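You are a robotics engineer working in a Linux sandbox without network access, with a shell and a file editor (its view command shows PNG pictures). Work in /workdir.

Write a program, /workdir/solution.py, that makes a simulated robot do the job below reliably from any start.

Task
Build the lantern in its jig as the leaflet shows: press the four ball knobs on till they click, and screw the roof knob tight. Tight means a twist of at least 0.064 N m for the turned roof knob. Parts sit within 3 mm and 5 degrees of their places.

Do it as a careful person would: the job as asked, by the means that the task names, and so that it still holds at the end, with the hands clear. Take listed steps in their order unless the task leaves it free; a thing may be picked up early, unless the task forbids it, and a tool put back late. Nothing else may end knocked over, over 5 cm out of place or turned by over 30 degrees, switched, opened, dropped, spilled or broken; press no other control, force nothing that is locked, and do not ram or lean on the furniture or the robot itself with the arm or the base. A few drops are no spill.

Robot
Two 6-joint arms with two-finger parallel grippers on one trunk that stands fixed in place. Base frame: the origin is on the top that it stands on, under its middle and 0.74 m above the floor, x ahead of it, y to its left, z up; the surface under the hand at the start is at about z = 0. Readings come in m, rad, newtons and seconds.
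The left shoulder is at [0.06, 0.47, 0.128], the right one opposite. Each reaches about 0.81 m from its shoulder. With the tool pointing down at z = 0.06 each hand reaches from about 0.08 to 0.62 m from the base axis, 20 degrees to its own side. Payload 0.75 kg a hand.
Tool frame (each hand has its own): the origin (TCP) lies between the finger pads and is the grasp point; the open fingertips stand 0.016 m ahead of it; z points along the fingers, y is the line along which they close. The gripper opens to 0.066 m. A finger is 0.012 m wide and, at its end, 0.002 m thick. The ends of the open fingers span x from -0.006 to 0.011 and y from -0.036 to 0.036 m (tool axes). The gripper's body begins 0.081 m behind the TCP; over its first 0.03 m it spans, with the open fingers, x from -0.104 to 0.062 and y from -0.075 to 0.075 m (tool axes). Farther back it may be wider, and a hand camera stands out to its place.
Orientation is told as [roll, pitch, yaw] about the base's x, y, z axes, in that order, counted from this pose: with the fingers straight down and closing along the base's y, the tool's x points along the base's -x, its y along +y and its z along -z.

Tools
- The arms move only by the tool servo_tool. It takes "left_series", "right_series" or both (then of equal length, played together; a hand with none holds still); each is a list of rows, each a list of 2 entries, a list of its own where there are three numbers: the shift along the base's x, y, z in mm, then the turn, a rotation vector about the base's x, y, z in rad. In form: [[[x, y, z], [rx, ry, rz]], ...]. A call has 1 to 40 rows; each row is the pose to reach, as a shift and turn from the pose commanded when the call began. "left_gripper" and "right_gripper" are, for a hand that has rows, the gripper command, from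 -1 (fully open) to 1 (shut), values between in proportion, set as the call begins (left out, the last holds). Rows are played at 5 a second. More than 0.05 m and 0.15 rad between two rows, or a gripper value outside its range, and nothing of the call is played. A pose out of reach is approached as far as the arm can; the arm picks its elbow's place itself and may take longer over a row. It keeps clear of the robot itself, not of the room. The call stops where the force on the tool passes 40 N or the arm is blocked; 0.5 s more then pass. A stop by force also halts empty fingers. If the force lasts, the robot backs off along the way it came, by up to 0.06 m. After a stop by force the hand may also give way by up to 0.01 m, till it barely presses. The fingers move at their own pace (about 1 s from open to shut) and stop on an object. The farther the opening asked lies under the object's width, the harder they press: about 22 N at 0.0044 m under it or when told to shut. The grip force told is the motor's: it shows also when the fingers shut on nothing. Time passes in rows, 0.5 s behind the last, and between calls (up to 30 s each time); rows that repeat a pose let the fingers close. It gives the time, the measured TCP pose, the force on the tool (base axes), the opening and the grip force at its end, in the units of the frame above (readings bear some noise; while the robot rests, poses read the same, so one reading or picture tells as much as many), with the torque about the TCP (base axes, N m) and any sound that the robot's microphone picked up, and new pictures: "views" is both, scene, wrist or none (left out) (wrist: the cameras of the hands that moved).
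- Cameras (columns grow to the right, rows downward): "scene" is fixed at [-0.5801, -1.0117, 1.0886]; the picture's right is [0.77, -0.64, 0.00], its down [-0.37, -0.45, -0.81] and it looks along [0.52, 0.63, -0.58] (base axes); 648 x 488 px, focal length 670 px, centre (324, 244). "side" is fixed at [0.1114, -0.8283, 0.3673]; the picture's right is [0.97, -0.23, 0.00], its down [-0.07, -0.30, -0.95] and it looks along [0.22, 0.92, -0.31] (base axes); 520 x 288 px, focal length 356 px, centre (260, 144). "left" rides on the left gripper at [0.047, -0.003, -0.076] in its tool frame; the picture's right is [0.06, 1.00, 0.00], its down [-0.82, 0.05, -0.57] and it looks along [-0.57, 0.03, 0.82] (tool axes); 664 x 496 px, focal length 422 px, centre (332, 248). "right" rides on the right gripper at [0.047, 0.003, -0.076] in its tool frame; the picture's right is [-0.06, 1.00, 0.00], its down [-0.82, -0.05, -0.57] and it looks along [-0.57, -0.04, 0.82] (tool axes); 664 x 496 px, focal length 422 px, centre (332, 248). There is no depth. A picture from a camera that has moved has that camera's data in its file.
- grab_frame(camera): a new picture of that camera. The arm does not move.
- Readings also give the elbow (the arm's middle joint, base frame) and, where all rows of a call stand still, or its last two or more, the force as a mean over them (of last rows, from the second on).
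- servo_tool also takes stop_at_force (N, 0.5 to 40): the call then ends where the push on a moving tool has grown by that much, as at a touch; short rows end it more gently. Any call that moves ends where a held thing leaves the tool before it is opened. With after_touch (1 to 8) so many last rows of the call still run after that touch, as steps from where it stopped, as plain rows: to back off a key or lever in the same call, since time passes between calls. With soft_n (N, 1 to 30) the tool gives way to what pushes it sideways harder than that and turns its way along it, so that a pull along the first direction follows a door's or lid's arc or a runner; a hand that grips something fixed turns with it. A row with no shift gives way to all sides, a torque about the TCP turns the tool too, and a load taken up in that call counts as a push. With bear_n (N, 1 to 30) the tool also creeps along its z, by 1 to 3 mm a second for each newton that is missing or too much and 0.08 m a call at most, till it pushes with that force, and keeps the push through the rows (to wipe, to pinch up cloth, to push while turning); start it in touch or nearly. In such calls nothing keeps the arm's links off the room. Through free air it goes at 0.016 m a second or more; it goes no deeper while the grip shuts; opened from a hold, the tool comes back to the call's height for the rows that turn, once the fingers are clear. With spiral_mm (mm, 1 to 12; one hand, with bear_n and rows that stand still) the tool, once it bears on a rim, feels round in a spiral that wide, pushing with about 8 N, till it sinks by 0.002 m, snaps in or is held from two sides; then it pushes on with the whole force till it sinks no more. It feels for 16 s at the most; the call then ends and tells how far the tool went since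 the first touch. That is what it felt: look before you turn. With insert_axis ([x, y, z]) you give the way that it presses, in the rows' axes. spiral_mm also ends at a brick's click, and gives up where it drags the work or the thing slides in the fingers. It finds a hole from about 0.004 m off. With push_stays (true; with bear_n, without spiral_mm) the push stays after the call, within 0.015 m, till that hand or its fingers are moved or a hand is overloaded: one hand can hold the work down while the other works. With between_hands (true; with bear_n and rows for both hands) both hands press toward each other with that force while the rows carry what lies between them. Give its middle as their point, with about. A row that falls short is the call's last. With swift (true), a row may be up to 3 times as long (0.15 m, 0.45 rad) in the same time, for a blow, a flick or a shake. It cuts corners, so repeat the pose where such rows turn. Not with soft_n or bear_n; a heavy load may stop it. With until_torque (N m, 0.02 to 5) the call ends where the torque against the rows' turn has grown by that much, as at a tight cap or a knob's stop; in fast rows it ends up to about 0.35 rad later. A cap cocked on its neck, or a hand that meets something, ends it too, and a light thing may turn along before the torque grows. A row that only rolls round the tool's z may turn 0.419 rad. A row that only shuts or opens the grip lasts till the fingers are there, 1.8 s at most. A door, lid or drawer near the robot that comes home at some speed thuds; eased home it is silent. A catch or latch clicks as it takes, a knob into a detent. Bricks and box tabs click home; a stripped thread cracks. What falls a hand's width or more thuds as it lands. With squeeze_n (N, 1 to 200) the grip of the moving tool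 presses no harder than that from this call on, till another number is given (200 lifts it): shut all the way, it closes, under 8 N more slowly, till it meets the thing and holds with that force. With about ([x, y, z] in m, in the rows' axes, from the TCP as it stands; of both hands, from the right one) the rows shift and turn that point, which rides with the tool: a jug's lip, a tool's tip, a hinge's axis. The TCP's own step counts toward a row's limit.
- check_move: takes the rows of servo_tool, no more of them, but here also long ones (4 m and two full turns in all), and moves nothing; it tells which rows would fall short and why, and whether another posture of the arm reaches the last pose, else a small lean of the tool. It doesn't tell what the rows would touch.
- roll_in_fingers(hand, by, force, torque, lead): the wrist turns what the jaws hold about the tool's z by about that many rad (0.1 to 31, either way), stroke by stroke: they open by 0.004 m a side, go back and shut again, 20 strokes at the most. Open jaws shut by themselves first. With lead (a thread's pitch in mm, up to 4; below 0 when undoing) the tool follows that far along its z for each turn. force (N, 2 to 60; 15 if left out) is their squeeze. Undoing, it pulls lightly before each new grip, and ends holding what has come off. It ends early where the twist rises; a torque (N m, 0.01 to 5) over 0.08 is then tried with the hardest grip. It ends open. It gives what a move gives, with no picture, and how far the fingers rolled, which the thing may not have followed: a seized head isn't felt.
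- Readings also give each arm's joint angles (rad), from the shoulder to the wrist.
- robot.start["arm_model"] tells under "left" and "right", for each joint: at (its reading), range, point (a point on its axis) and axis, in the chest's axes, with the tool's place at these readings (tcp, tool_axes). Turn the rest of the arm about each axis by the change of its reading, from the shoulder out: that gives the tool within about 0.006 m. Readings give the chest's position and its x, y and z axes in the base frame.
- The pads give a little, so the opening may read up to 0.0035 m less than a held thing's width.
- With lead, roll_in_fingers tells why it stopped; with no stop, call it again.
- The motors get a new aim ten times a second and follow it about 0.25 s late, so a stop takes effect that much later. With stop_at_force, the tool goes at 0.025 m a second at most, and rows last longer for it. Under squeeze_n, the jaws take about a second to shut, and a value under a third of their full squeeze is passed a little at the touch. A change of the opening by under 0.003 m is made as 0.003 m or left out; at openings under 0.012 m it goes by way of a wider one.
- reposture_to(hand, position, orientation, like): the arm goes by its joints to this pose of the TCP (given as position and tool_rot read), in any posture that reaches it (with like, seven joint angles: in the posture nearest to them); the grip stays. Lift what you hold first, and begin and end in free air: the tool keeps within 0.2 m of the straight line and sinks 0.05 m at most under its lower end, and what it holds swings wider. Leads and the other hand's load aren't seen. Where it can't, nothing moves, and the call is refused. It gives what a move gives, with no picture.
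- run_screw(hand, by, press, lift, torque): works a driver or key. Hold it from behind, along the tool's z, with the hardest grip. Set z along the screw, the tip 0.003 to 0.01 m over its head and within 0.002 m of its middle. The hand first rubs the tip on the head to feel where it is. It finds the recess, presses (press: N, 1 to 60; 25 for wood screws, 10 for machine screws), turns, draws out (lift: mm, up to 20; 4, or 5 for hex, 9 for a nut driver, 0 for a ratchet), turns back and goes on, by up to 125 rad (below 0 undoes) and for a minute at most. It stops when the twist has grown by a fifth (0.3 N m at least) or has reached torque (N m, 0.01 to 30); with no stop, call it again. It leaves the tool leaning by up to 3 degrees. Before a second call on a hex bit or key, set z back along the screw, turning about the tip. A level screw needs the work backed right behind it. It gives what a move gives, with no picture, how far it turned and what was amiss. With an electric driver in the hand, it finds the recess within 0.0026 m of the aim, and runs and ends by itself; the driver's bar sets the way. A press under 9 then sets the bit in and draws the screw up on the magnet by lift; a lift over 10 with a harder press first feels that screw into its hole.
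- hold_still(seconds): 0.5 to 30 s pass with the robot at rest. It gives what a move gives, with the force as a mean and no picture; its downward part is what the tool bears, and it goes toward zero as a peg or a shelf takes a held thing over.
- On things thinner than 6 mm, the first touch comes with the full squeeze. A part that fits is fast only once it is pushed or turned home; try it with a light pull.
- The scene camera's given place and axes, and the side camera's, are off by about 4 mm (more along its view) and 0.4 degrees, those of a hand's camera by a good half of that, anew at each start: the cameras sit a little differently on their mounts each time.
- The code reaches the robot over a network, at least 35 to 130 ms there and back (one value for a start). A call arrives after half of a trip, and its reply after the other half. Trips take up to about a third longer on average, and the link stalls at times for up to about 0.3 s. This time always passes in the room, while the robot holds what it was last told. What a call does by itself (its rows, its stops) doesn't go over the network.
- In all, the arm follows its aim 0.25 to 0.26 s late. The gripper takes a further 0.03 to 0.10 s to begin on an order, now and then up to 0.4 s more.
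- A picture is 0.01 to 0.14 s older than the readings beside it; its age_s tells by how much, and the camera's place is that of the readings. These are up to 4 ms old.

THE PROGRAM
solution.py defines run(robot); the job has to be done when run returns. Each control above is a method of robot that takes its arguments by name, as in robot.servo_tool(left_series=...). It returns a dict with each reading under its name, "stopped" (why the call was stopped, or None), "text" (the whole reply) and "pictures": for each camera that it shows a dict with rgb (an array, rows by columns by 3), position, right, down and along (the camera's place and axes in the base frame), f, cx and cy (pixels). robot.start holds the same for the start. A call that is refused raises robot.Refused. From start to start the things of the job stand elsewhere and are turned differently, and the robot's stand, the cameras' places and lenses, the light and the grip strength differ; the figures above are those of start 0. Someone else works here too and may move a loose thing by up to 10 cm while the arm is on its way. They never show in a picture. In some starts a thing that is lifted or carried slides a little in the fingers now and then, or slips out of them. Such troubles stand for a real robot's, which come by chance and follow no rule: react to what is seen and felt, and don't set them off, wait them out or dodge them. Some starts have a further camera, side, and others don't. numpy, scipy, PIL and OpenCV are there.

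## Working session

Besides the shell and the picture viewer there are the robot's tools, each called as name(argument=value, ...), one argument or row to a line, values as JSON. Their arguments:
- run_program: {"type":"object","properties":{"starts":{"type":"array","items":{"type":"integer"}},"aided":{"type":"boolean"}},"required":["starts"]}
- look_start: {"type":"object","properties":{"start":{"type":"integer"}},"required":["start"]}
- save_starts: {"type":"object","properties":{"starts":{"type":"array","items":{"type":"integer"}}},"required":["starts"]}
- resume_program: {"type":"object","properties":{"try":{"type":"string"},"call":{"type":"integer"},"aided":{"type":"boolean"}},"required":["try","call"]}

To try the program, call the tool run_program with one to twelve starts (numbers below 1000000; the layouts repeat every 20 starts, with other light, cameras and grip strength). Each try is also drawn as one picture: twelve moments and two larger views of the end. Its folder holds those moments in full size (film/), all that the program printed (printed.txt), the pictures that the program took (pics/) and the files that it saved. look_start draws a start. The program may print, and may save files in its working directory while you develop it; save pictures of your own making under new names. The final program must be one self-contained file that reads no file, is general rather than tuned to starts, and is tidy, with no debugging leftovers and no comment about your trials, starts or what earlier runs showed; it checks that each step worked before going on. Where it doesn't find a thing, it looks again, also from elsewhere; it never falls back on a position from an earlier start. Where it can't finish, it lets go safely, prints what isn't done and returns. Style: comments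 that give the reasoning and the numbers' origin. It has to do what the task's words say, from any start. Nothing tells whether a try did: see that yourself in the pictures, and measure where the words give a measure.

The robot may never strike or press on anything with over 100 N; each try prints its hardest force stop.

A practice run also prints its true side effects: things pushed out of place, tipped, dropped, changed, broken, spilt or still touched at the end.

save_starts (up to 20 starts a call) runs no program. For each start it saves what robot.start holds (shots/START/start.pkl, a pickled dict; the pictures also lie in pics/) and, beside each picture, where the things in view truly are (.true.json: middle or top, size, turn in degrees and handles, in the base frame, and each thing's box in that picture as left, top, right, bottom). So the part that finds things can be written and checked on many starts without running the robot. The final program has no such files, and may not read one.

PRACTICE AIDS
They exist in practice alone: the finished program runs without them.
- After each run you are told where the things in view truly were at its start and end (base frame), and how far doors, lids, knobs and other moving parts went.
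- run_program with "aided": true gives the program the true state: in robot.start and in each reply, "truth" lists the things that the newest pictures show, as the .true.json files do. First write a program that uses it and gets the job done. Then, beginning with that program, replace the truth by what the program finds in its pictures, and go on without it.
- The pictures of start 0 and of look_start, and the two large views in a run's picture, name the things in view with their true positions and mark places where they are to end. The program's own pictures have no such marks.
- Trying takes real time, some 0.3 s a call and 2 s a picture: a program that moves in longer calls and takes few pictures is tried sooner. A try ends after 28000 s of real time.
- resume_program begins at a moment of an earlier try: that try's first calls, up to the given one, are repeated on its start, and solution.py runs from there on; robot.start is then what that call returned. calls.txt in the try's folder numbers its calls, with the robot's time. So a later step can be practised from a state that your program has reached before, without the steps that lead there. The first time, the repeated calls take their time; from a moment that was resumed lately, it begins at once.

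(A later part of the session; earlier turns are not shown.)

```bash
cd /workdir; sed -n 1,330p src/l_*.py
```

```text
# ---------------------------------------------------------------- handling parts

# How a part may lie otherwise than expected between the fingers (tool axes, about the pads):
# as it was gripped, and after it has slid.
IN_HAND = spread((1.0, 0.4, 1.0), (1.0, 2.5, 1.2))
SLID = spread((7, 0.6, 7), (1.5, 6, 1.5))

BITE = 1.3                  # mm that a part has to be seen inside its joint to count as entered
TIGHT = 0.064               # N m
SHORT_STROKE = 20 * DEG     # to either side; on a longer one, slipping fingers wander off the knob


class Builder(Surveyor):
    def fetch(self, part, seat, depth):
        """Grips the part so that it can be set on the seat. Returns the plan for that."""
        width = GRIPS[part.name][0] * MM
        for _ in range(6):
            plan = plan_grip(self.world, part, seat, 0 if part.built else LIFT, depth)
            if plan is None:
                raise Trouble(f"no hand reaches both the {part.name} and its place")
            arm, grip = plan.arm, plan.pick @ plan.grip
            note('FETCH', part.name, arm.name, 'lean %.0f cost %.1f' % (np.arcsin(plan.grip[0, 2]) / DEG, plan.cost), apply(plan.grip, PAD) / MM, part.T[:2, 3] / MM, seat[:2, 3] / MM)  #dev
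            if self.approach(arm, part, grip, min(OPEN, width + 20 * MM)):
                self.grip(arm, 0)
                note('  gripped %.1f' % (arm.width / MM), difference(arm.T, part.T @ grip) / spread(1, 1))  #dev
                if holds(arm, part):
                    self.take_hold(arm, part)
                    return plan
                self.grip(arm, width + 20 * MM)
                self.glide(arm, arm.T @ offset(z=-50))
            if part.built:
                break
            self.search(part)
        raise Trouble(f"the fingers do not get hold of the {part.name}")

    def approach(self, arm, part, grip, width):
        """Brings the open fingers round the part, looking twice on the way. False if it is gone."""
        postures = arm.joints(np.array([part.T @ grip @ offset(z=-back) for back in (50, 0)]))

        def there():
            if part.loose:
                return self.locate(part, [arm], [STANDING])
            # It is known from many pictures, and this camera sees a panel only edge on.
            return self.locate(part, [arm], [spread(0.2, 0.2)], 0.25 if part.shape.dark else 0.5)

        self.travel(arm, postures[0], postures[1:], **opening(arm, max(width, 46 * MM)))
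        if not there():
            return False
        self.glide(arm, part.T @ grip @ offset(z=-22), **opening(arm, width))
        self.settle(arm, part.T @ grip @ offset(z=-22), PAD, spread(2.5, 1.5), 3)
        self.glide(arm, part.T @ grip, 8 * MM)
        if not there():
            self.glide(arm, arm.T @ offset(z=-50))
            return False
        self.settle(arm, part.T @ grip, PAD, spread(0.9, 1), 6)
        return True

    def take_hold(self, arm, part):
        """The fingers centre what they grip, and square it to their faces."""
        _, count, spots = GRIPS[part.name]
        local = pose(-PAD) @ inverse(arm.T) @ part.T
        across = np.round(local[1, :3]) if count <= 4 else local[1, :3]
        local = pose(rotation=turn(np.cross(local[:3, :3] @ unit(across * (1, 1, 0)), EY))) @ local
        middles = apply(local, spin(2, np.arange(4) * np.pi / 2)[:, :3, :3] @ spots[0] * MM)
        part.source, part.firm = part.T, False
        part.put(shifted(local, PAD - EY * middles[norm(middles).argmin(), 1]), IN_HAND, arm, pose(PAD))
        arm.held = part

    def measure(self, arm, doubt, least=0.5):
        """Both cameras look at the held part and at what it is to join."""
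        if not holds(arm, arm.held):
            raise Trouble(f"the {arm.held.name} has left the fingers")
        fit = self.look(self.world.other(arm), arm)
        before = arm.held.T  #dev
        found = fit.seek(arm.held, [IN_HAND * doubt, IN_HAND, SLID], least)
        told('measure', fit, arm.held, before)  #dev
        return found

    def find_in_hand(self, arm, watch):
        """A pose in the fingers is believed if it is the expected one, or is seen from two sides."""
        part = arm.held
        likely = [part.local]
        pad = pose(apply(inverse(part.local), PAD))
        for least in 0.62, 0.62, 0.6, 0.55, 0.5:
            watch()
            part.put(likely[0], IN_HAND, arm, pose(PAD))
            if self.measure(arm, 0.05, least):
                if any((abs(difference(part.local @ pad, other @ pad)) < 2.5 * IN_HAND).all() for other in likely):
                    return
                likely.append(part.local)
        raise Trouble(f"the {part.name} is not seen in the fingers")

    def offer(self, arm, joint, seat):
        """Sets the held part's foot into the joint."""
        part, used = arm.held, []
        foot = joint.spots.mean(0)

        def mouth():
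            return offset(z=joint.depth) @ seat()

        def gaps():
            return (apply(part.T, joint.spots) - apply(mouth(), joint.spots)) / MM

        def watch():
            self.watch(self.world.other(arm), part, joint.mates, apply(mouth(), joint.spots), used)

        def hover():
            # The last millimetres are the shoulder's alone: it is about level with the joint, so
            # the foot goes nearly straight down, and friction holds the other joints where they are.
            q = arm.joints(mouth() @ inverse(part.local))
            down = np.eye(6)[1] * MM / -arm.chain.jacobian(q, apply(mouth(), foot))[2, 1]
            return arm.tool(q - 3.5 * down), apply(part.local, foot), down

        self.find_in_hand(arm, watch)
        T, point, _ = hover()
        self.settle(arm, offset(z=joint.over - 3.5) @ T, point, spread((1.2, 1.2, 5), 0.8), 5)
        self.glide(arm, offset(z=1) @ T, 6 * MM)
        for attempt in range(12):
            if attempt % 3 == 0:
                watch()
            if not self.measure(arm, 0.2 if attempt else 0.05):
                self.find_in_hand(arm, watch)
            T, point, down = hover()
            self.settle(arm, T, point, joint.tolerance, 14)
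            start, above, slack = arm.q, gaps()[:, 2].mean(), 0
            for push in range(4, 20, 3):
                self.lean(arm, start + (above + push) * down)
                sunk = -gaps()[:, 2].mean()
                note('  peck %.1f' % push, gaps().mean(0), (arm.q - start) * 1e3)  #dev
                if sunk < -1:
                    # Still in the air: what was pushed so far went into friction.
                    slack = push - sunk - 2
                    if abs(gaps()[:, :2]).max() > 1.5:
                        break
                # Each millimetre by which the foot stays behind presses with about 1 N.
                elif sunk > np.clip(joint.depth - 2, 2, 7) or push - sunk > slack + 5.5:
                    break
            self.world.shake()
            # Arm and pads give by a few millimetres, so only the pictures can tell.
            if sunk > BITE and self.measure(arm, 0.5):
                note('  gaps', gaps().ravel())  #dev
                if gaps()[:, 2].max() < -BITE and abs(gaps()[:, :2]).max() < 2.8:
                    return
            self.follow(arm, np.linspace(arm.q, start - down, 4)[1:])
            self.world.shake()
        raise Trouble(f"the {part.name} does not go in")

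    def lean(self, arm, q):
        """Aims the shoulder alone at q, from wherever it is aimed now."""
        aim = arm.chain.joints(arm.command)
        aim[1] = arm.rest_for(q)[1] + LEAD[1]
        self.play({arm: [arm.chain.tool(aim)] * 2})

    def bear(self, arm, T, point, before, force):
        """Stays at T, while the downward force through a point of the tool frame changes."""
        q = arm.joints(T)
        forces = np.linspace(before, force, 3 + int(abs(force - before) / 3))[1:]
        self.follow(arm, np.tile(q, (len(forces), 1)), -np.outer(forces, arm.chain.jacobian(q, apply(T, point))[2]))

    def carry(self, arm, seat, height):
        """Lifts the held part and brings it to so many mm over the seat."""
        home = seat @ inverse(arm.held.local)
        way = [offset(z=z) @ home for z in np.linspace(height, 0, 2 + int(height / 60))] + [home @ offset(z=-50)]
        postures = arm.joints(np.array(way))
        self.travel(arm, postures[0], postures[1:])
        arm.claim = postures

    def lower(self, arm, joint, seat):
        """Takes the part down its joint and bears on it lightly."""
        part = arm.held

        def above():
            return (part.T[2, 3] - seat()[2, 3]) / MM

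        for height in [*np.arange(above() - 18, 15, -50), 0]:
            self.glide(arm, offset(z=height) @ seat() @ inverse(part.local), 7 * MM)
            note('  stage', difference(part.T, offset(z=height) @ seat()) / spread(1, 1))  #dev
            if above() > height + 9:
                raise Trouble(f"the {part.name} sticks")
        aim = shifted(seat() @ inverse(part.local), 0.6 * (seat() - part.T)[:3, 3] * (1, 1, 0))
        self.bear(arm, aim, apply(part.local, joint.spots.mean(0)), 0, 2)
        note('  lowered', difference(part.T, seat()) / spread(1, 1))  #dev

    def click_on(self, ball):
        """A ball slides between the pads at about the force at which it clicks. So the fingertips
        press on its top, 10 mm apart, which keeps them centred on it."""
        plan = plan_grip(self.world, ball, ball.T, 15, 15)
        if plan is None:
            raise Trouble("no hand can press on the ball knob")
        arm, grip = plan.arm, plan.pick @ plan.grip
        radius, height, _ = ball.shape.spheres[0]
        # If the hand leans, the ball goes under the lower half of the tips' edge.
        tips = np.array([3.1 - 2 * np.clip(3 * grip[2, 0], -1, 1), 0, 16]) * MM
        grip = shifted(grip, (height + np.sqrt(radius**2 - (5 * MM)**2)) * EZ - apply(grip, tips))
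        if not self.approach(arm, ball, offset(z=4) @ grip, 36 * MM):
            raise Trouble("the ball knob is not seen on its dowel")
        self.grip(arm, 10 * MM)
        touch, before = ball.T @ grip, 0
        self.glide(arm, touch)
        for force in 6, 13, 17, 21, 25, 29:
            self.bear(arm, touch, tips, before, force)
            before = force
            note('  pressed', arm.name, 'lean %.0f' % (np.arccos(-grip[2, 2]) / DEG), force, 'w %.1f' % (arm.width / MM), difference(arm.T, touch) / spread(1, 1))  #dev
            # Tips that are 6 mm down have slid off.
            if self.clicked or arm.T[2, 3] < touch[2, 3] - 6 * MM:
                break
        self.bear(arm, touch, tips, before, 3)
        self.grip(arm, 36 * MM)
        self.glide(arm, touch @ offset(z=-40))
        ball.loosen(spread((0.3, 0.3, 1), 0))
        if not self.clicked:
            raise Trouble("the ball knob has not clicked")

    @property
    def clicked(self):
        return self.sounds.rfind("snap") > self.sounds.rfind("pop")

    def let_go(self, arm, T):
        part = arm.held
        self.grip(arm, min(OPEN, (GRIPS[part.name][0] + 10) * MM))
        arm.held, arm.claim = None, []
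        part.put(T, spread(0.7, 0.8))
        self.glide(arm, arm.T @ offset(z=-50))

    def set_in(self, part, joint):
        """Takes the part to its joint and sees it home; after a mishap it goes on from where things are."""
        world = self.world
        self.sounds, plan = "", None

        def seat():
            return joint.seat() @ plan.place @ inverse(plan.pick)

        for attempt in range(5):
            try:
                if not part.arm:
                    plan = self.fetch(part, joint.seat(), joint.depth + joint.over)
                    if part.built:
                        plan = plan._replace(place=inverse(joint.seat()) @ part.source @ plan.pick)
                        plan = plan._replace(place=spin(2, yaw_of(plan.place)))
                    else:
                        self.glide(plan.arm, offset(z=LIFT) @ plan.arm.T, 8 * MM)
                if not part.built:
                    self.carry(plan.arm, seat(), joint.depth + joint.over)
                    self.offer(plan.arm, joint, seat)
                    part.built = True
                self.lower(plan.arm, joint, seat)
                if part is world.knob:
                    self.start_thread(plan.arm)
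                self.let_go(plan.arm, seat())
                if part in world.balls:
                    self.check(part, seat)
                    self.click_on(part)
                self.check(part, seat)
                part.firm, part.joint = True, joint.name
                return
            except Trouble as trouble:
                note('MISHAP', trouble)  #dev
                if attempt == 4 or plan is None:
                    raise trouble
                self.recover(part, joint, seat)

    def check(self, part, seat):
        self.world.shake()
        doubts = [spread(0, 0), spread(2, 2), spread((2, 2, 8), 3)]
        if not (self.locate(part, self.world.arms, doubts[:1], 0.6) or self.inspect(part, doubts)):
            part.built = part.found = False
            raise Trouble(f"the {part.name} is not seen in its place")
        error = difference(part.T @ pose(part.shape.centre), seat() @ pose(part.shape.centre))
        note('PLACED', part.name, error / spread(1, 1))  #dev
        if norm(error[:3]) > 2.5 * MM or norm(error[3:]) > 4 * DEG:
            raise Trouble(f"the {part.name} sits {norm(error[:3]) / MM:.1f} mm off its place")

    def recover(self, part, joint, seat):
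        arm = part.arm
        if arm:
            self.grip(arm, 0)
        if arm and holds(arm, part):
            if not self.clicked:
                rise = seat()[2, 3] / MM + joint.depth + joint.over - part.T[2, 3] / MM
                self.glide(arm, offset(z=max(rise, 0) if len(arm.claim) else LIFT) @ arm.T, 8 * MM)
                part.built = False
        elif arm:
            near = norm((part.T - seat())[:2, 3]) < 5 * MM
            self.let_go(arm, part.T)
            self.draw_back(arm)
            part.put(seat(), spread(1, 1))
            part.built = near and self.inspect(part, [spread(0, 0), spread((2, 2, 8), 3)])
            if not part.built:
                part.put(part.source, spread(1, 1))
                self.search(part)
        elif not part.found:
            self.search(part)
        self.world.shake()

    def sweep(self, arm, axis, grip, end, force=0.0):
        """Circles the hand about the upright axis to that angle, bearing down on it."""
        start = yaw_of(inverse(axis) @ arm.T @ inverse(grip))
        angles = start + (end - start) * eased(3 + int(abs(end - start) / 0.135))
        postures = arm.joints(axis @ spin(2, angles) @ grip)
        return self.follow(arm, postures, np.array([-force * arm.chain.jacobian(q, axis[:3, 3])[2] for q in postures]))

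    def start_thread(self, arm):
        """Turns the knob as far as the grip in which it came allows, so that it stays on."""
        knob = arm.held
        axis, grip = pose(knob.T[:3, 3]) @ spin(2, yaw_of(knob.T)), inverse(knob.local)
        angles = np.arange(0, -120, -4) * DEG
        tools = axis @ spin(2, angles) @ grip
        q = arm.joints(np.array([tools, tools @ offset(z=-50)]))
        reach = np.argmin(np.r_[(arm.chain.allows(q) & (q[..., 2] > 30 * DEG)).all(0), False])
        if reach > 1 and self.draw_back(self.world.other(arm)):
            self.sweep(arm, axis, grip, angles[reach - 1], 2)

    def screw(self):
        """Runs the knob down with a grip so light that it slips on a knob that is home. Then come
        short firm strokes, with the fingers closing along the way in which the arm is softest."""
        world, knob, roof = self.world, self.world.knob, self.world.roof

        def to_go():
            return (inverse(roof.T) @ knob.T)[2, 3] / MM - KNOB_HOME

        def axis():
            return pose(apply(roof.T, (KNOB_HOME + max(to_go(), 0)) * MM * EZ))

        def take(angle, squeeze):
            self.sweep(arm, axis(), grip, angle)
            world.shake()
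            roof.loosen(spread((0.4, 0.4, 0.1), (0.3, 0.3, 1)))
            if not self.locate(knob, world.arms, [spread(0.7, 0.5), spread(2, 2)]):
```

```bash
cd /workdir; sed -n 331,700p src/l_*.py; cat dev/stub.py
```

```text
                raise Trouble("the roof knob is not seen on its stud")
            self.settle(arm, axis() @ spin(2, angle) @ grip, PAD, spread((1, 1, 1.5), 1.5), 4)
            self.grip(arm, 0, squeeze_n=squeeze)

        def twist_at(angle):
            reply = self.sweep(arm, axis(), grip, angle, 1.5)
            truth = self.robot.grab_frame(camera='scene').get('truth', []) if 'truth' in self.robot.start and to_go() < 0.5 else []  #dev
            note('STROKE h %.2f to %.0f w %.1f twist %.3f' % (to_go(), angle / DEG, arm.width / MM, np.dot(reply[arm.name + '_moment'], arm.reading[:3, 2]) / arm.reading[2, 2]), reply[arm.name + '_moment'], difference(arm.T @ pose(PAD), axis() @ spin(2, angle) @ grip @ pose(PAD)) / spread(1, 1), [t['yaw'] for t in truth if 'roof' in t['name'] or 'frame' in t['name']])  #dev
            self.grip(arm, 46 * MM, squeeze_n=200)
            # Once from the whole arm and once from the last joint alone.
            return np.dot(reply[arm.name + "_moment"], EZ + arm.reading[:3, 2] / arm.reading[2, 2]) / 2

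        stroke = plan_stroke(world, axis())
        if stroke is None:
            raise Trouble("no hand can turn the roof knob")
        arm, grip, reach = stroke
        note('STROKES', arm.name, 'lean %.0f reach %.0f' % (np.arccos(-grip[2, 2]) / DEG, reach / DEG))  #dev
        postures = arm.joints(axis() @ spin(2, np.linspace(-reach, reach, 8)) @ grip)
        self.travel(arm, arm.joints(axis() @ grip @ offset(z=-35)), postures, **opening(arm, 50 * MM))
        arm.claim = postures
        self.glide(arm, axis() @ grip)
        self.sweep(arm, axis(), grip, reach)
        self.watch(world.other(arm), knob, [roof], axis()[None, :3, 3], [])
        # Twice as many strokes as the thread should take.
        for _ in range(2 + int(2 * np.pi * (STUD_TOP - KNOB_HOME) / THREAD / reach)):
            take(reach, 5)
            end = reach - 2 * np.pi * max(to_go() / THREAD - 0.1, 0.02)
            twist_at(max(end, -reach))
            if end > -reach:
                break
        twists = []
        # Fingers that press with 17 N slip at about 0.13 N m. Friction in the wrist falsifies a
        # single reading by up to 0.05 N m, so three in a row have to agree.
        while len(twists) < 3 or min(twists[-3:]) < TIGHT:
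            if len(twists) == 14:
                note('NOT TIGHT'); break  #dev
                raise Trouble("the roof knob does not get tight")
            take(SHORT_STROKE, 17)
            twists.append(twist_at(-SHORT_STROKE))
        self.sweep(arm, axis(), grip, 0)
        self.glide(arm, arm.T @ offset(z=-50))
        arm.claim = []

    def square_up(self):
        """Tightening turns the lantern within its play in the jig, which takes the posts up to 3 mm
        from their places. It is turned back by the roof's neck, so that the thread feels nothing."""
        world, roof = self.world, self.world.roof

        def twist():
            world.shake()
            world.loosen_together([part for part in world.parts if part.built], 0, 0.7)
            roof.loosen(spread((0.4, 0.4, 0.1), (0.3, 0.3, 1)))
            self.look(*world.arms)
            note('TWIST', np.array([wrap(yaw_of(inverse(world.jig.T) @ p.T), np.pi / 2) / DEG for p in (world.base, world.frame, roof)]), (inverse(world.jig.T) @ world.frame.T)[:2, 3] / MM, [t['yaw'] for t in self.robot.grab_frame(camera='scene').get('truth', []) if 'roof' in t['name'] or 'frame' in t['name']])  #dev
            return wrap(yaw_of(inverse(world.jig.T) @ world.frame.T), np.pi / 2)

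        if twist() > -1 * DEG:
            if False:  #dev
             return
        plan = plan_grip(world, roof, roof.T, 0, 0)
        if plan is None or not self.approach(plan.arm, roof, plan.pick @ plan.grip, 50 * MM):
            raise Trouble("no hand gets at the roof to turn the lantern straight")
        arm, grip = plan.arm, plan.pick @ plan.grip
        self.watch(world.other(arm), world.frame, [world.jig], world.frame.middle[None], [])
        axis = pose(np.r_[world.jig.T[:2, 3], roof.T[2, 3]])
        axis = axis @ spin(2, yaw_of(roof.T) - wrap(yaw_of(inverse(world.jig.T) @ roof.T), np.pi / 2))
        self.grip(arm, 0)
        # The roof has about 1.5 degrees of play in the frame.
        for angle in np.arange(2, 7) * DEG:
            self.sweep(arm, axis, grip, angle)
            if twist() > 0.3 * DEG:
                break
        self.sweep(arm, axis, grip, 0)
        self.grip(arm, 50 * MM)
        self.glide(arm, arm.T @ offset(z=-60))
        twist()

    def build_next(self):
        """Of the first step that is not complete, the hardest joint goes first, while there is
        most room and most choice. False if all parts are in."""
        world = self.world
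        for parts, joints in assembly(world):
            joints = [joint for joint in joints if all(part.joint != joint.name for part in parts)]
            parts = [part for part in parts if not part.joint]
            if parts:
                break
        else:
            return False
        for part in parts:
            if not part.found:
                self.search(part)
        plans = [[plan_grip(world, part, joint.seat(), LIFT, joint.depth + joint.over) for joint in joints]
                 for part in parts]
        costs = np.array([[plan.cost if plan else 99 for plan in row] for row in plans])
        i, j = max(zip(*linear_sum_assignment(costs**2)), key=lambda pair: costs[pair] % 99)
        self.set_in(parts[i], joints[j])
        return True

    def steps(self):  #dev
        return [self.find_station, lambda: self.survey(self.world.parts, least=4)] + [self.build_next] * 16 + [self.screw, self.square_up, lambda: [self.draw_back(a) for a in self.world.arms]]  #dev


def holds(arm, part):
    """The pads give by up to 3.5 mm, and a thin part touches where the fingers' faces recede."""
    width = GRIPS[part.name][0] * MM
    return max(width - 6 * MM, 0.6 * MM) < arm.width < width + 2 * MM
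import sys,traceback
sys.path[:0]=['/workdir/dev']
import harness
def run(robot):
    S,R=harness.setup(robot); cfg=open('/workdir/dev/cfg').read().split()
    a,b=int(cfg[0]),int(cfg[1])
    rig=harness.restore(R,cfg[2],a) if a else S.Builder(R)
    def steps():
        yield from list(enumerate(rig.steps()))[a:b]
        if 'drops' in cfg:
            import drops; yield from enumerate(drops.steps(S,rig),30)
    for k,step in steps():
        try:
            step(); S.checkpoint(rig,k+1)
        except Exception as e:
            R.say('FAIL',k,repr(e),[f.name+':%d'%f.lineno for f in traceback.extract_tb(e.__traceback__)][1:])
            return
```

```bash
cd /workdir; cat dev/dropset.py; echo ------; cat dev/drops.py; echo ------; cat dev/t12.py; echo -----; cat dev/harness.py; echo ----; cat dev/e.py; df -h /workdir | tail -1; du -sh runs
```

```text
import sys; sys.path[:0]=['/workdir/dev']
import harness,pickle,numpy as np,glob,cv2,re
NAMES={'post':'corner post','panel':'cross panel','candle':'pillar candle','frame':'square top frame','roof':'tin roof','ball knob':'ball knob','roof knob':'turned roof knob'}
if __name__=='__main__':
    S=harness.load(); cases=[]
    for d in sorted(glob.glob('/workdir/runs/019*')):
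        fs=sorted(glob.glob(d+'/drop*.pkl')); ns=[int(f[-8:-4]) for f in fs]; C={}; seen=[]
        for i,(nm,k,r) in enumerate(harness.calls(d.split('/')[-1])):
            if i in ns: C[i]=r
            seen.append(r.get('truth') or [])
        for j in range(0,len(fs)-3,4):
            n,idx,at,W=pickle.load(open(fs[j],'rb')); name=W.parts[idx].name
            lo=max(int(m) for m in re.findall(r'(\d+)/\d+ DROP',open(d+'/log.txt').read()) if int(m)<n)
            old=[t for s in seen[:lo] for t in s if t['name']==NAMES[name]]
            new=[t for s in seen[n:ns[j+3]+2] for t in s if t['name']==NAMES[name]]
            moved=[t for t in new if all(np.abs(np.subtract(t['centre'],o['centre'])).max()>.0045 or abs(t['tilt']-o['tilt'])>3 for o in old)]
            if not new: print('unseen',d[-2:],name); continue
            t=min((moved or new)[::-1],key=lambda t:np.linalg.norm(np.subtract(t['centre'],at)[:2])-t['tilt']*1e-2*bool(moved))
            cases.append(dict(run=d[-2:],name=name,idx=idx,at=at,truth=t,files=fs[j:j+4],pics=[C[i]['pictures'] for i in ns[j:j+4]]))
    for c in cases:
        for P in c['pics']:
            for p in P.values(): p['rgb']=cv2.imencode('.jpg',p['rgb'],[1,98,cv2.IMWRITE_JPEG_SAMPLING_FACTOR,cv2.IMWRITE_JPEG_SAMPLING_FACTOR_444])[1]
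    pickle.dump(cases,open('/workdir/dev/cases.pkl','wb'))
    for name in NAMES:
        print(name,' '.join('%s:h%.0f/z%.0f/t%d'%(c['run'],c['at'][2]*1e3,c['truth']['centre'][2]*1e3,c['truth']['tilt']) for c in cases if c['name']==name))
def load(S,c):
    for f,P in zip(c['files'],c['pics']):
        W=pickle.load(open(f,'rb'))[3]; (cam,p),=P.items(); p=dict(p,rgb=cv2.imdecode(p['rgb'],1))
        yield W,S.View(p,W.cameras[cam]),p
------
"""Practice only: lets parts fall on the way, to get pictures of how they come to lie."""
import numpy as np,pickle
def arm_drop(S,rig,rows):
    """The next carry loses its part after so many rows."""
    plain=S.Rig.play; state={'n':rows}
    def play(paths,**o):
        arm=next(iter(paths)); P=paths[arm]
        if len(paths)==1 and arm.held and 'views' not in o and arm.name+'_gripper' not in o:
            if state['n']>=len(P)-1: state['n']=max(state['n']-len(P),1)
            else:
                k=state['n']; del rig.play
                plain(rig,{arm:P[:k]},**o); S.note('DROP',arm.held.name,arm.held.T[:3,3]*1e3)
                plain(rig,{arm:P[k:k+3]},**S.opening(arm,min(S.OPEN,arm.width+0.012)))
                r=plain(rig,{arm:[arm.command]*5},**S.opening(arm,0)); r['stopped']='the held thing left the tool'; return r
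        return plain(rig,paths,**o)
    rig.play=play
def steps(S,rig):
    W=rig.world; rnd=np.random.default_rng(int(rig.robot.start['pictures']['scene']['rgb'].sum())%100000)
    def one(part,seat,rise):
        def f():
            if not part.found: return
            try:
                plan=rig.fetch(part,seat,rise); arm=plan.arm
            except S.Trouble as t: S.note('SKIP',t); return
            arm_drop(S,rig,int(rnd.integers(5,26)))
            try:
                rig.glide(arm,S.offset(z=S.LIFT)@arm.T,8e-3); rig.carry(arm,seat@plan.place@S.inverse(plan.pick),rise)
                del rig.play; S.note('DROP',part.name,part.T[:3,3]*1e3); rig.grip(arm,min(S.OPEN,arm.width+.012))
            except S.Trouble: pass
            at=part.T[:3,3].copy(); rig.let_go(arm,part.T); part.found=False; rig.draw_back(arm)
            cells=S.grid(np.arange(.02,.7,.025),np.arange(-.6,.61,.025),.025).reshape(-1,3); w=np.exp(-(S.norm((cells-at)[:,:2])/.12)**2)
            for i in range(4):
                w*=1-.5*rig.look_down(cells,w)
                pickle.dump((rig.robot.n,W.parts.index(part),at,W),open('drop%04d.pkl'%rig.robot.n,'wb'))
            rig.robot.grab_frame(camera='scene')
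        return f
    B=W.base.T; o=S.offset
    return [one(W.knob,B@o(z=215),22),one(W.balls[0],B@o(56,56,156),30),one(W.balls[1],B@o(-56,-56,156),30),one(W.candle,B@o(z=19),32),
            one(W.posts[rnd.integers(4)],B@o(56,-56,26),39),one(W.panels[rnd.integers(4)],B@o(0,56,26),153),one(W.roof,B@o(z=148),33),one(W.frame,B@o(z=146),40)]
------
from dropset import *
S=harness.load(); cases=pickle.load(open('/workdir/dev/cases.pkl','rb')); tiles=[]
for name in sys.argv[2:]:
  for c in cases:
    if c['name']==name and c['truth']['tilt']>3:
        X=np.array(c['truth']['centre']); best=None
        for W,v,_ in load(S,c):
            px=v.project(X); sc=v.inside(px,40)*(1-W.occluders()(v.T[:3,3],X[None]+[[0,0,.01]],v.camera.arm)[0])/np.linalg.norm(X-v.T[:3,3])
            if best is None or sc>best[0]: best=sc,v,px
        _,v,px=best; r=W.parts[c['idx']].shape.radius*1.3*v.f/np.linalg.norm(X-v.T[:3,3]); N=int(sys.argv[1]); k=N/2/r
        im=cv2.warpAffine(v.rgb[...,::-1],np.array([[k,0,N/2-k*px[0]],[0,k,N/2-k*px[1]]]),(N,N),flags=cv2.INTER_CUBIC); cv2.putText(im,'%s t%d'%(c['run'],c['truth']['tilt']),(2,12),0,.45,(0,255,255)); tiles.append(im)
n=1200//N; tiles+=[0*tiles[0]]*(-len(tiles)%n); cv2.imwrite('/workdir/v/a.jpg',np.vstack([np.hstack(tiles[i:i+n]) for i in range(0,len(tiles),n)]))
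-----
"""Development harness: builds the program from src/, logs calls, saves overlays."""
import glob,sys,types,pickle,time,os,re
import numpy as np, cv2
def load():
    m=types.ModuleType('sol'); sys.modules['sol']=m
    for f in sorted(glob.glob('/workdir/src/[a-z]_*.py')): exec(compile(open(f).read(),f,'exec'),m.__dict__)
    return m
class Logged:
    def __init__(s,robot):
        s._r=robot; s.start=robot.start; s.Refused=robot.Refused; s.n=0; s.f=open('calls.pkl','wb'); s.clock=robot.start['clock']; s.log=open('log.txt','w',buffering=1)
        s.dump('start',{},robot.start)
    def dump(s,name,k,r):
        r=dict(r); r['pictures']={c:{**p,'rgb':cv2.imencode('.jpg',p['rgb'],[1,96,cv2.IMWRITE_JPEG_SAMPLING_FACTOR,cv2.IMWRITE_JPEG_SAMPLING_FACTOR_444])[1]} for c,p in r.get('pictures',{}).items()}
        pickle.dump((name,k,r),s.f); s.f.flush()
    def say(s,*a): print('%d/%.0f'%(s.n,s.clock),*a,file=s.log)
    def __getattr__(s,name):
        def f(**k):
            r=getattr(s._r,name)(**k); s.n+=1; s.clock=r.get('clock',s.clock); s.dump(name,k,r)
            if r.get('stopped'): s.say('STOPPED',r['stopped'])
            extra=[l for l in r['text'].splitlines() if not re.match(r'(clock|left|right|chest)',l)]
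            if extra: s.say('TEXT',extra)
            return r
        return f
def calls(d):
    f=open(f'/workdir/runs/{d}/calls.pkl','rb')
    while True:
        try: n,k,r=pickle.load(f)
        except Exception: return
        for p in r['pictures'].values(): p['rgb']=cv2.imdecode(p['rgb'],1)
        yield n,k,r
def draw(view,outlines,text):
    im=view.rgb[...,::-1].copy()
    for l in outlines:
        if l.view is view:
            ok=(abs(l.misses)<1)&(l.trust>.25) if hasattr(l,'found') else np.ones(len(l))
            for p,k in zip(l.pixels,ok): cv2.circle(im,tuple(np.int32(p*16)),11,(0,255,0) if k else (0,0,255),-1,cv2.LINE_AA,4)
    cv2.putText(im,str(text),(5,18),0,0.55,(0,255,255),2); return im
def setup(robot):
    S=load(); R=Logged(robot); np.set_printoptions(suppress=True,precision=1,floatmode='fixed',linewidth=200); os.makedirs('o',exist_ok=True)
    S.note=R.say
    def snap(tag,fit,extra=()):
        for v in fit.views: cv2.imwrite('o/%04d_%s_%s.jpg'%(R.n,v.camera.name[0],tag),draw(v,list(v.marks)+fit.outlines+list(extra),'%d %s %s'%(R.n,v.camera.name,tag)))
    S.snap=snap
    def checkpoint(rig,k):
        r=rig.robot; rig.robot=None; pickle.dump((R.n,rig),open('ck%s.pkl'%k,'wb')); rig.robot=r; R.say('CHECKPOINT',k,'cpu %.0f'%time.process_time())
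    S.checkpoint=checkpoint
    return S,R
def restore(R,d,k):
    n,rig=pickle.load(open(f'/workdir/runs/{d}/ck{k}.pkl','rb')); rig.robot=R; R.n=n; open('first','w').write(str(n))
    for a in rig.world.arms: a.read(R.start)
    return rig
class Done(BaseException): pass
class Replay:
    """Feeds recorded replies to the program, whatever it asks for."""
    class Refused(Exception): pass
    def __init__(s,d,first,stop=10**9):
        s.it=calls(d); s.start=next(s.it)[2]; s.stop=stop
        s.n=int(open(f'/workdir/runs/{d}/first').read()) if os.path.exists(f'/workdir/runs/{d}/first') else 0
        while s.n<first: s.last=next(s.it)[2]; s.n+=1
    def __getattr__(s,name):
        def f(**k):
            if s.n>=s.stop: raise Done
            try: _,s.args,s.last=next(s.it)
            except StopIteration: raise Done
            s.n+=1; return s.last
        return f
def replay(d,k,stop=10**9,ckdir=None,quiet=False,keep=None):
    """Runs the steps from checkpoint k on recorded replies; gives S, rig, robot, and the frames' locals at the stop."""
    S=load(); np.set_printoptions(suppress=True,precision=1,floatmode='fixed',linewidth=200)
    if k:
        n,rig=pickle.load(open(f'/workdir/runs/{ckdir or d}/ck{k}.pkl','rb')); R=rig.robot=Replay(d,n,stop)
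    else:
        R=Replay(d,0,stop); rig=S.Builder(R)
    if not quiet: S.note=lambda *a:print(R.n,*a)
    os.makedirs('/workdir/v/o',exist_ok=True)
    def snap(tag,fit,extra=()):
        S.last_fit=fit
        if keep is not None: keep.append((R.n,tag,*pickle.loads(pickle.dumps((rig.world,fit.views)))))
        for v in fit.views: cv2.imwrite('/workdir/v/o/%04d_%s_%s.jpg'%(R.n,v.camera.name[0],tag),draw(v,list(v.marks)+fit.outlines+list(extra),'%d %s %s'%(R.n,v.camera.name,tag)))
    S.snap=snap; L={}
    try:
        for step in list(rig.steps())[k:]: step()
    except BaseException as e:
        import traceback
        if not isinstance(e,Done): traceback.print_exc()
        tb=e.__traceback__
        while tb: L[tb.tb_frame.f_code.co_name]=tb.tb_frame.f_locals; tb=tb.tb_next
    return S,rig,R,L
----
import sys; sys.path.insert(0,'/workdir/dev')
import re
def sub(f,a,b,new):
    p='/workdir/src/'+f; s=open(p).read(); i=s.index(a); j=s.index(b,i) if b else len(s); open(p,'w').write(s[:i]+new+s[j:])
def rep(f,a,b):
    p='/workdir/src/'+f; s=open(p).read(); assert s.count(a)==1,(a,s.count(a)); open(p,'w').write(s.replace(a,b))
/dev/vda        252G  9.0G   73G  11% /
6.6G	runs
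```

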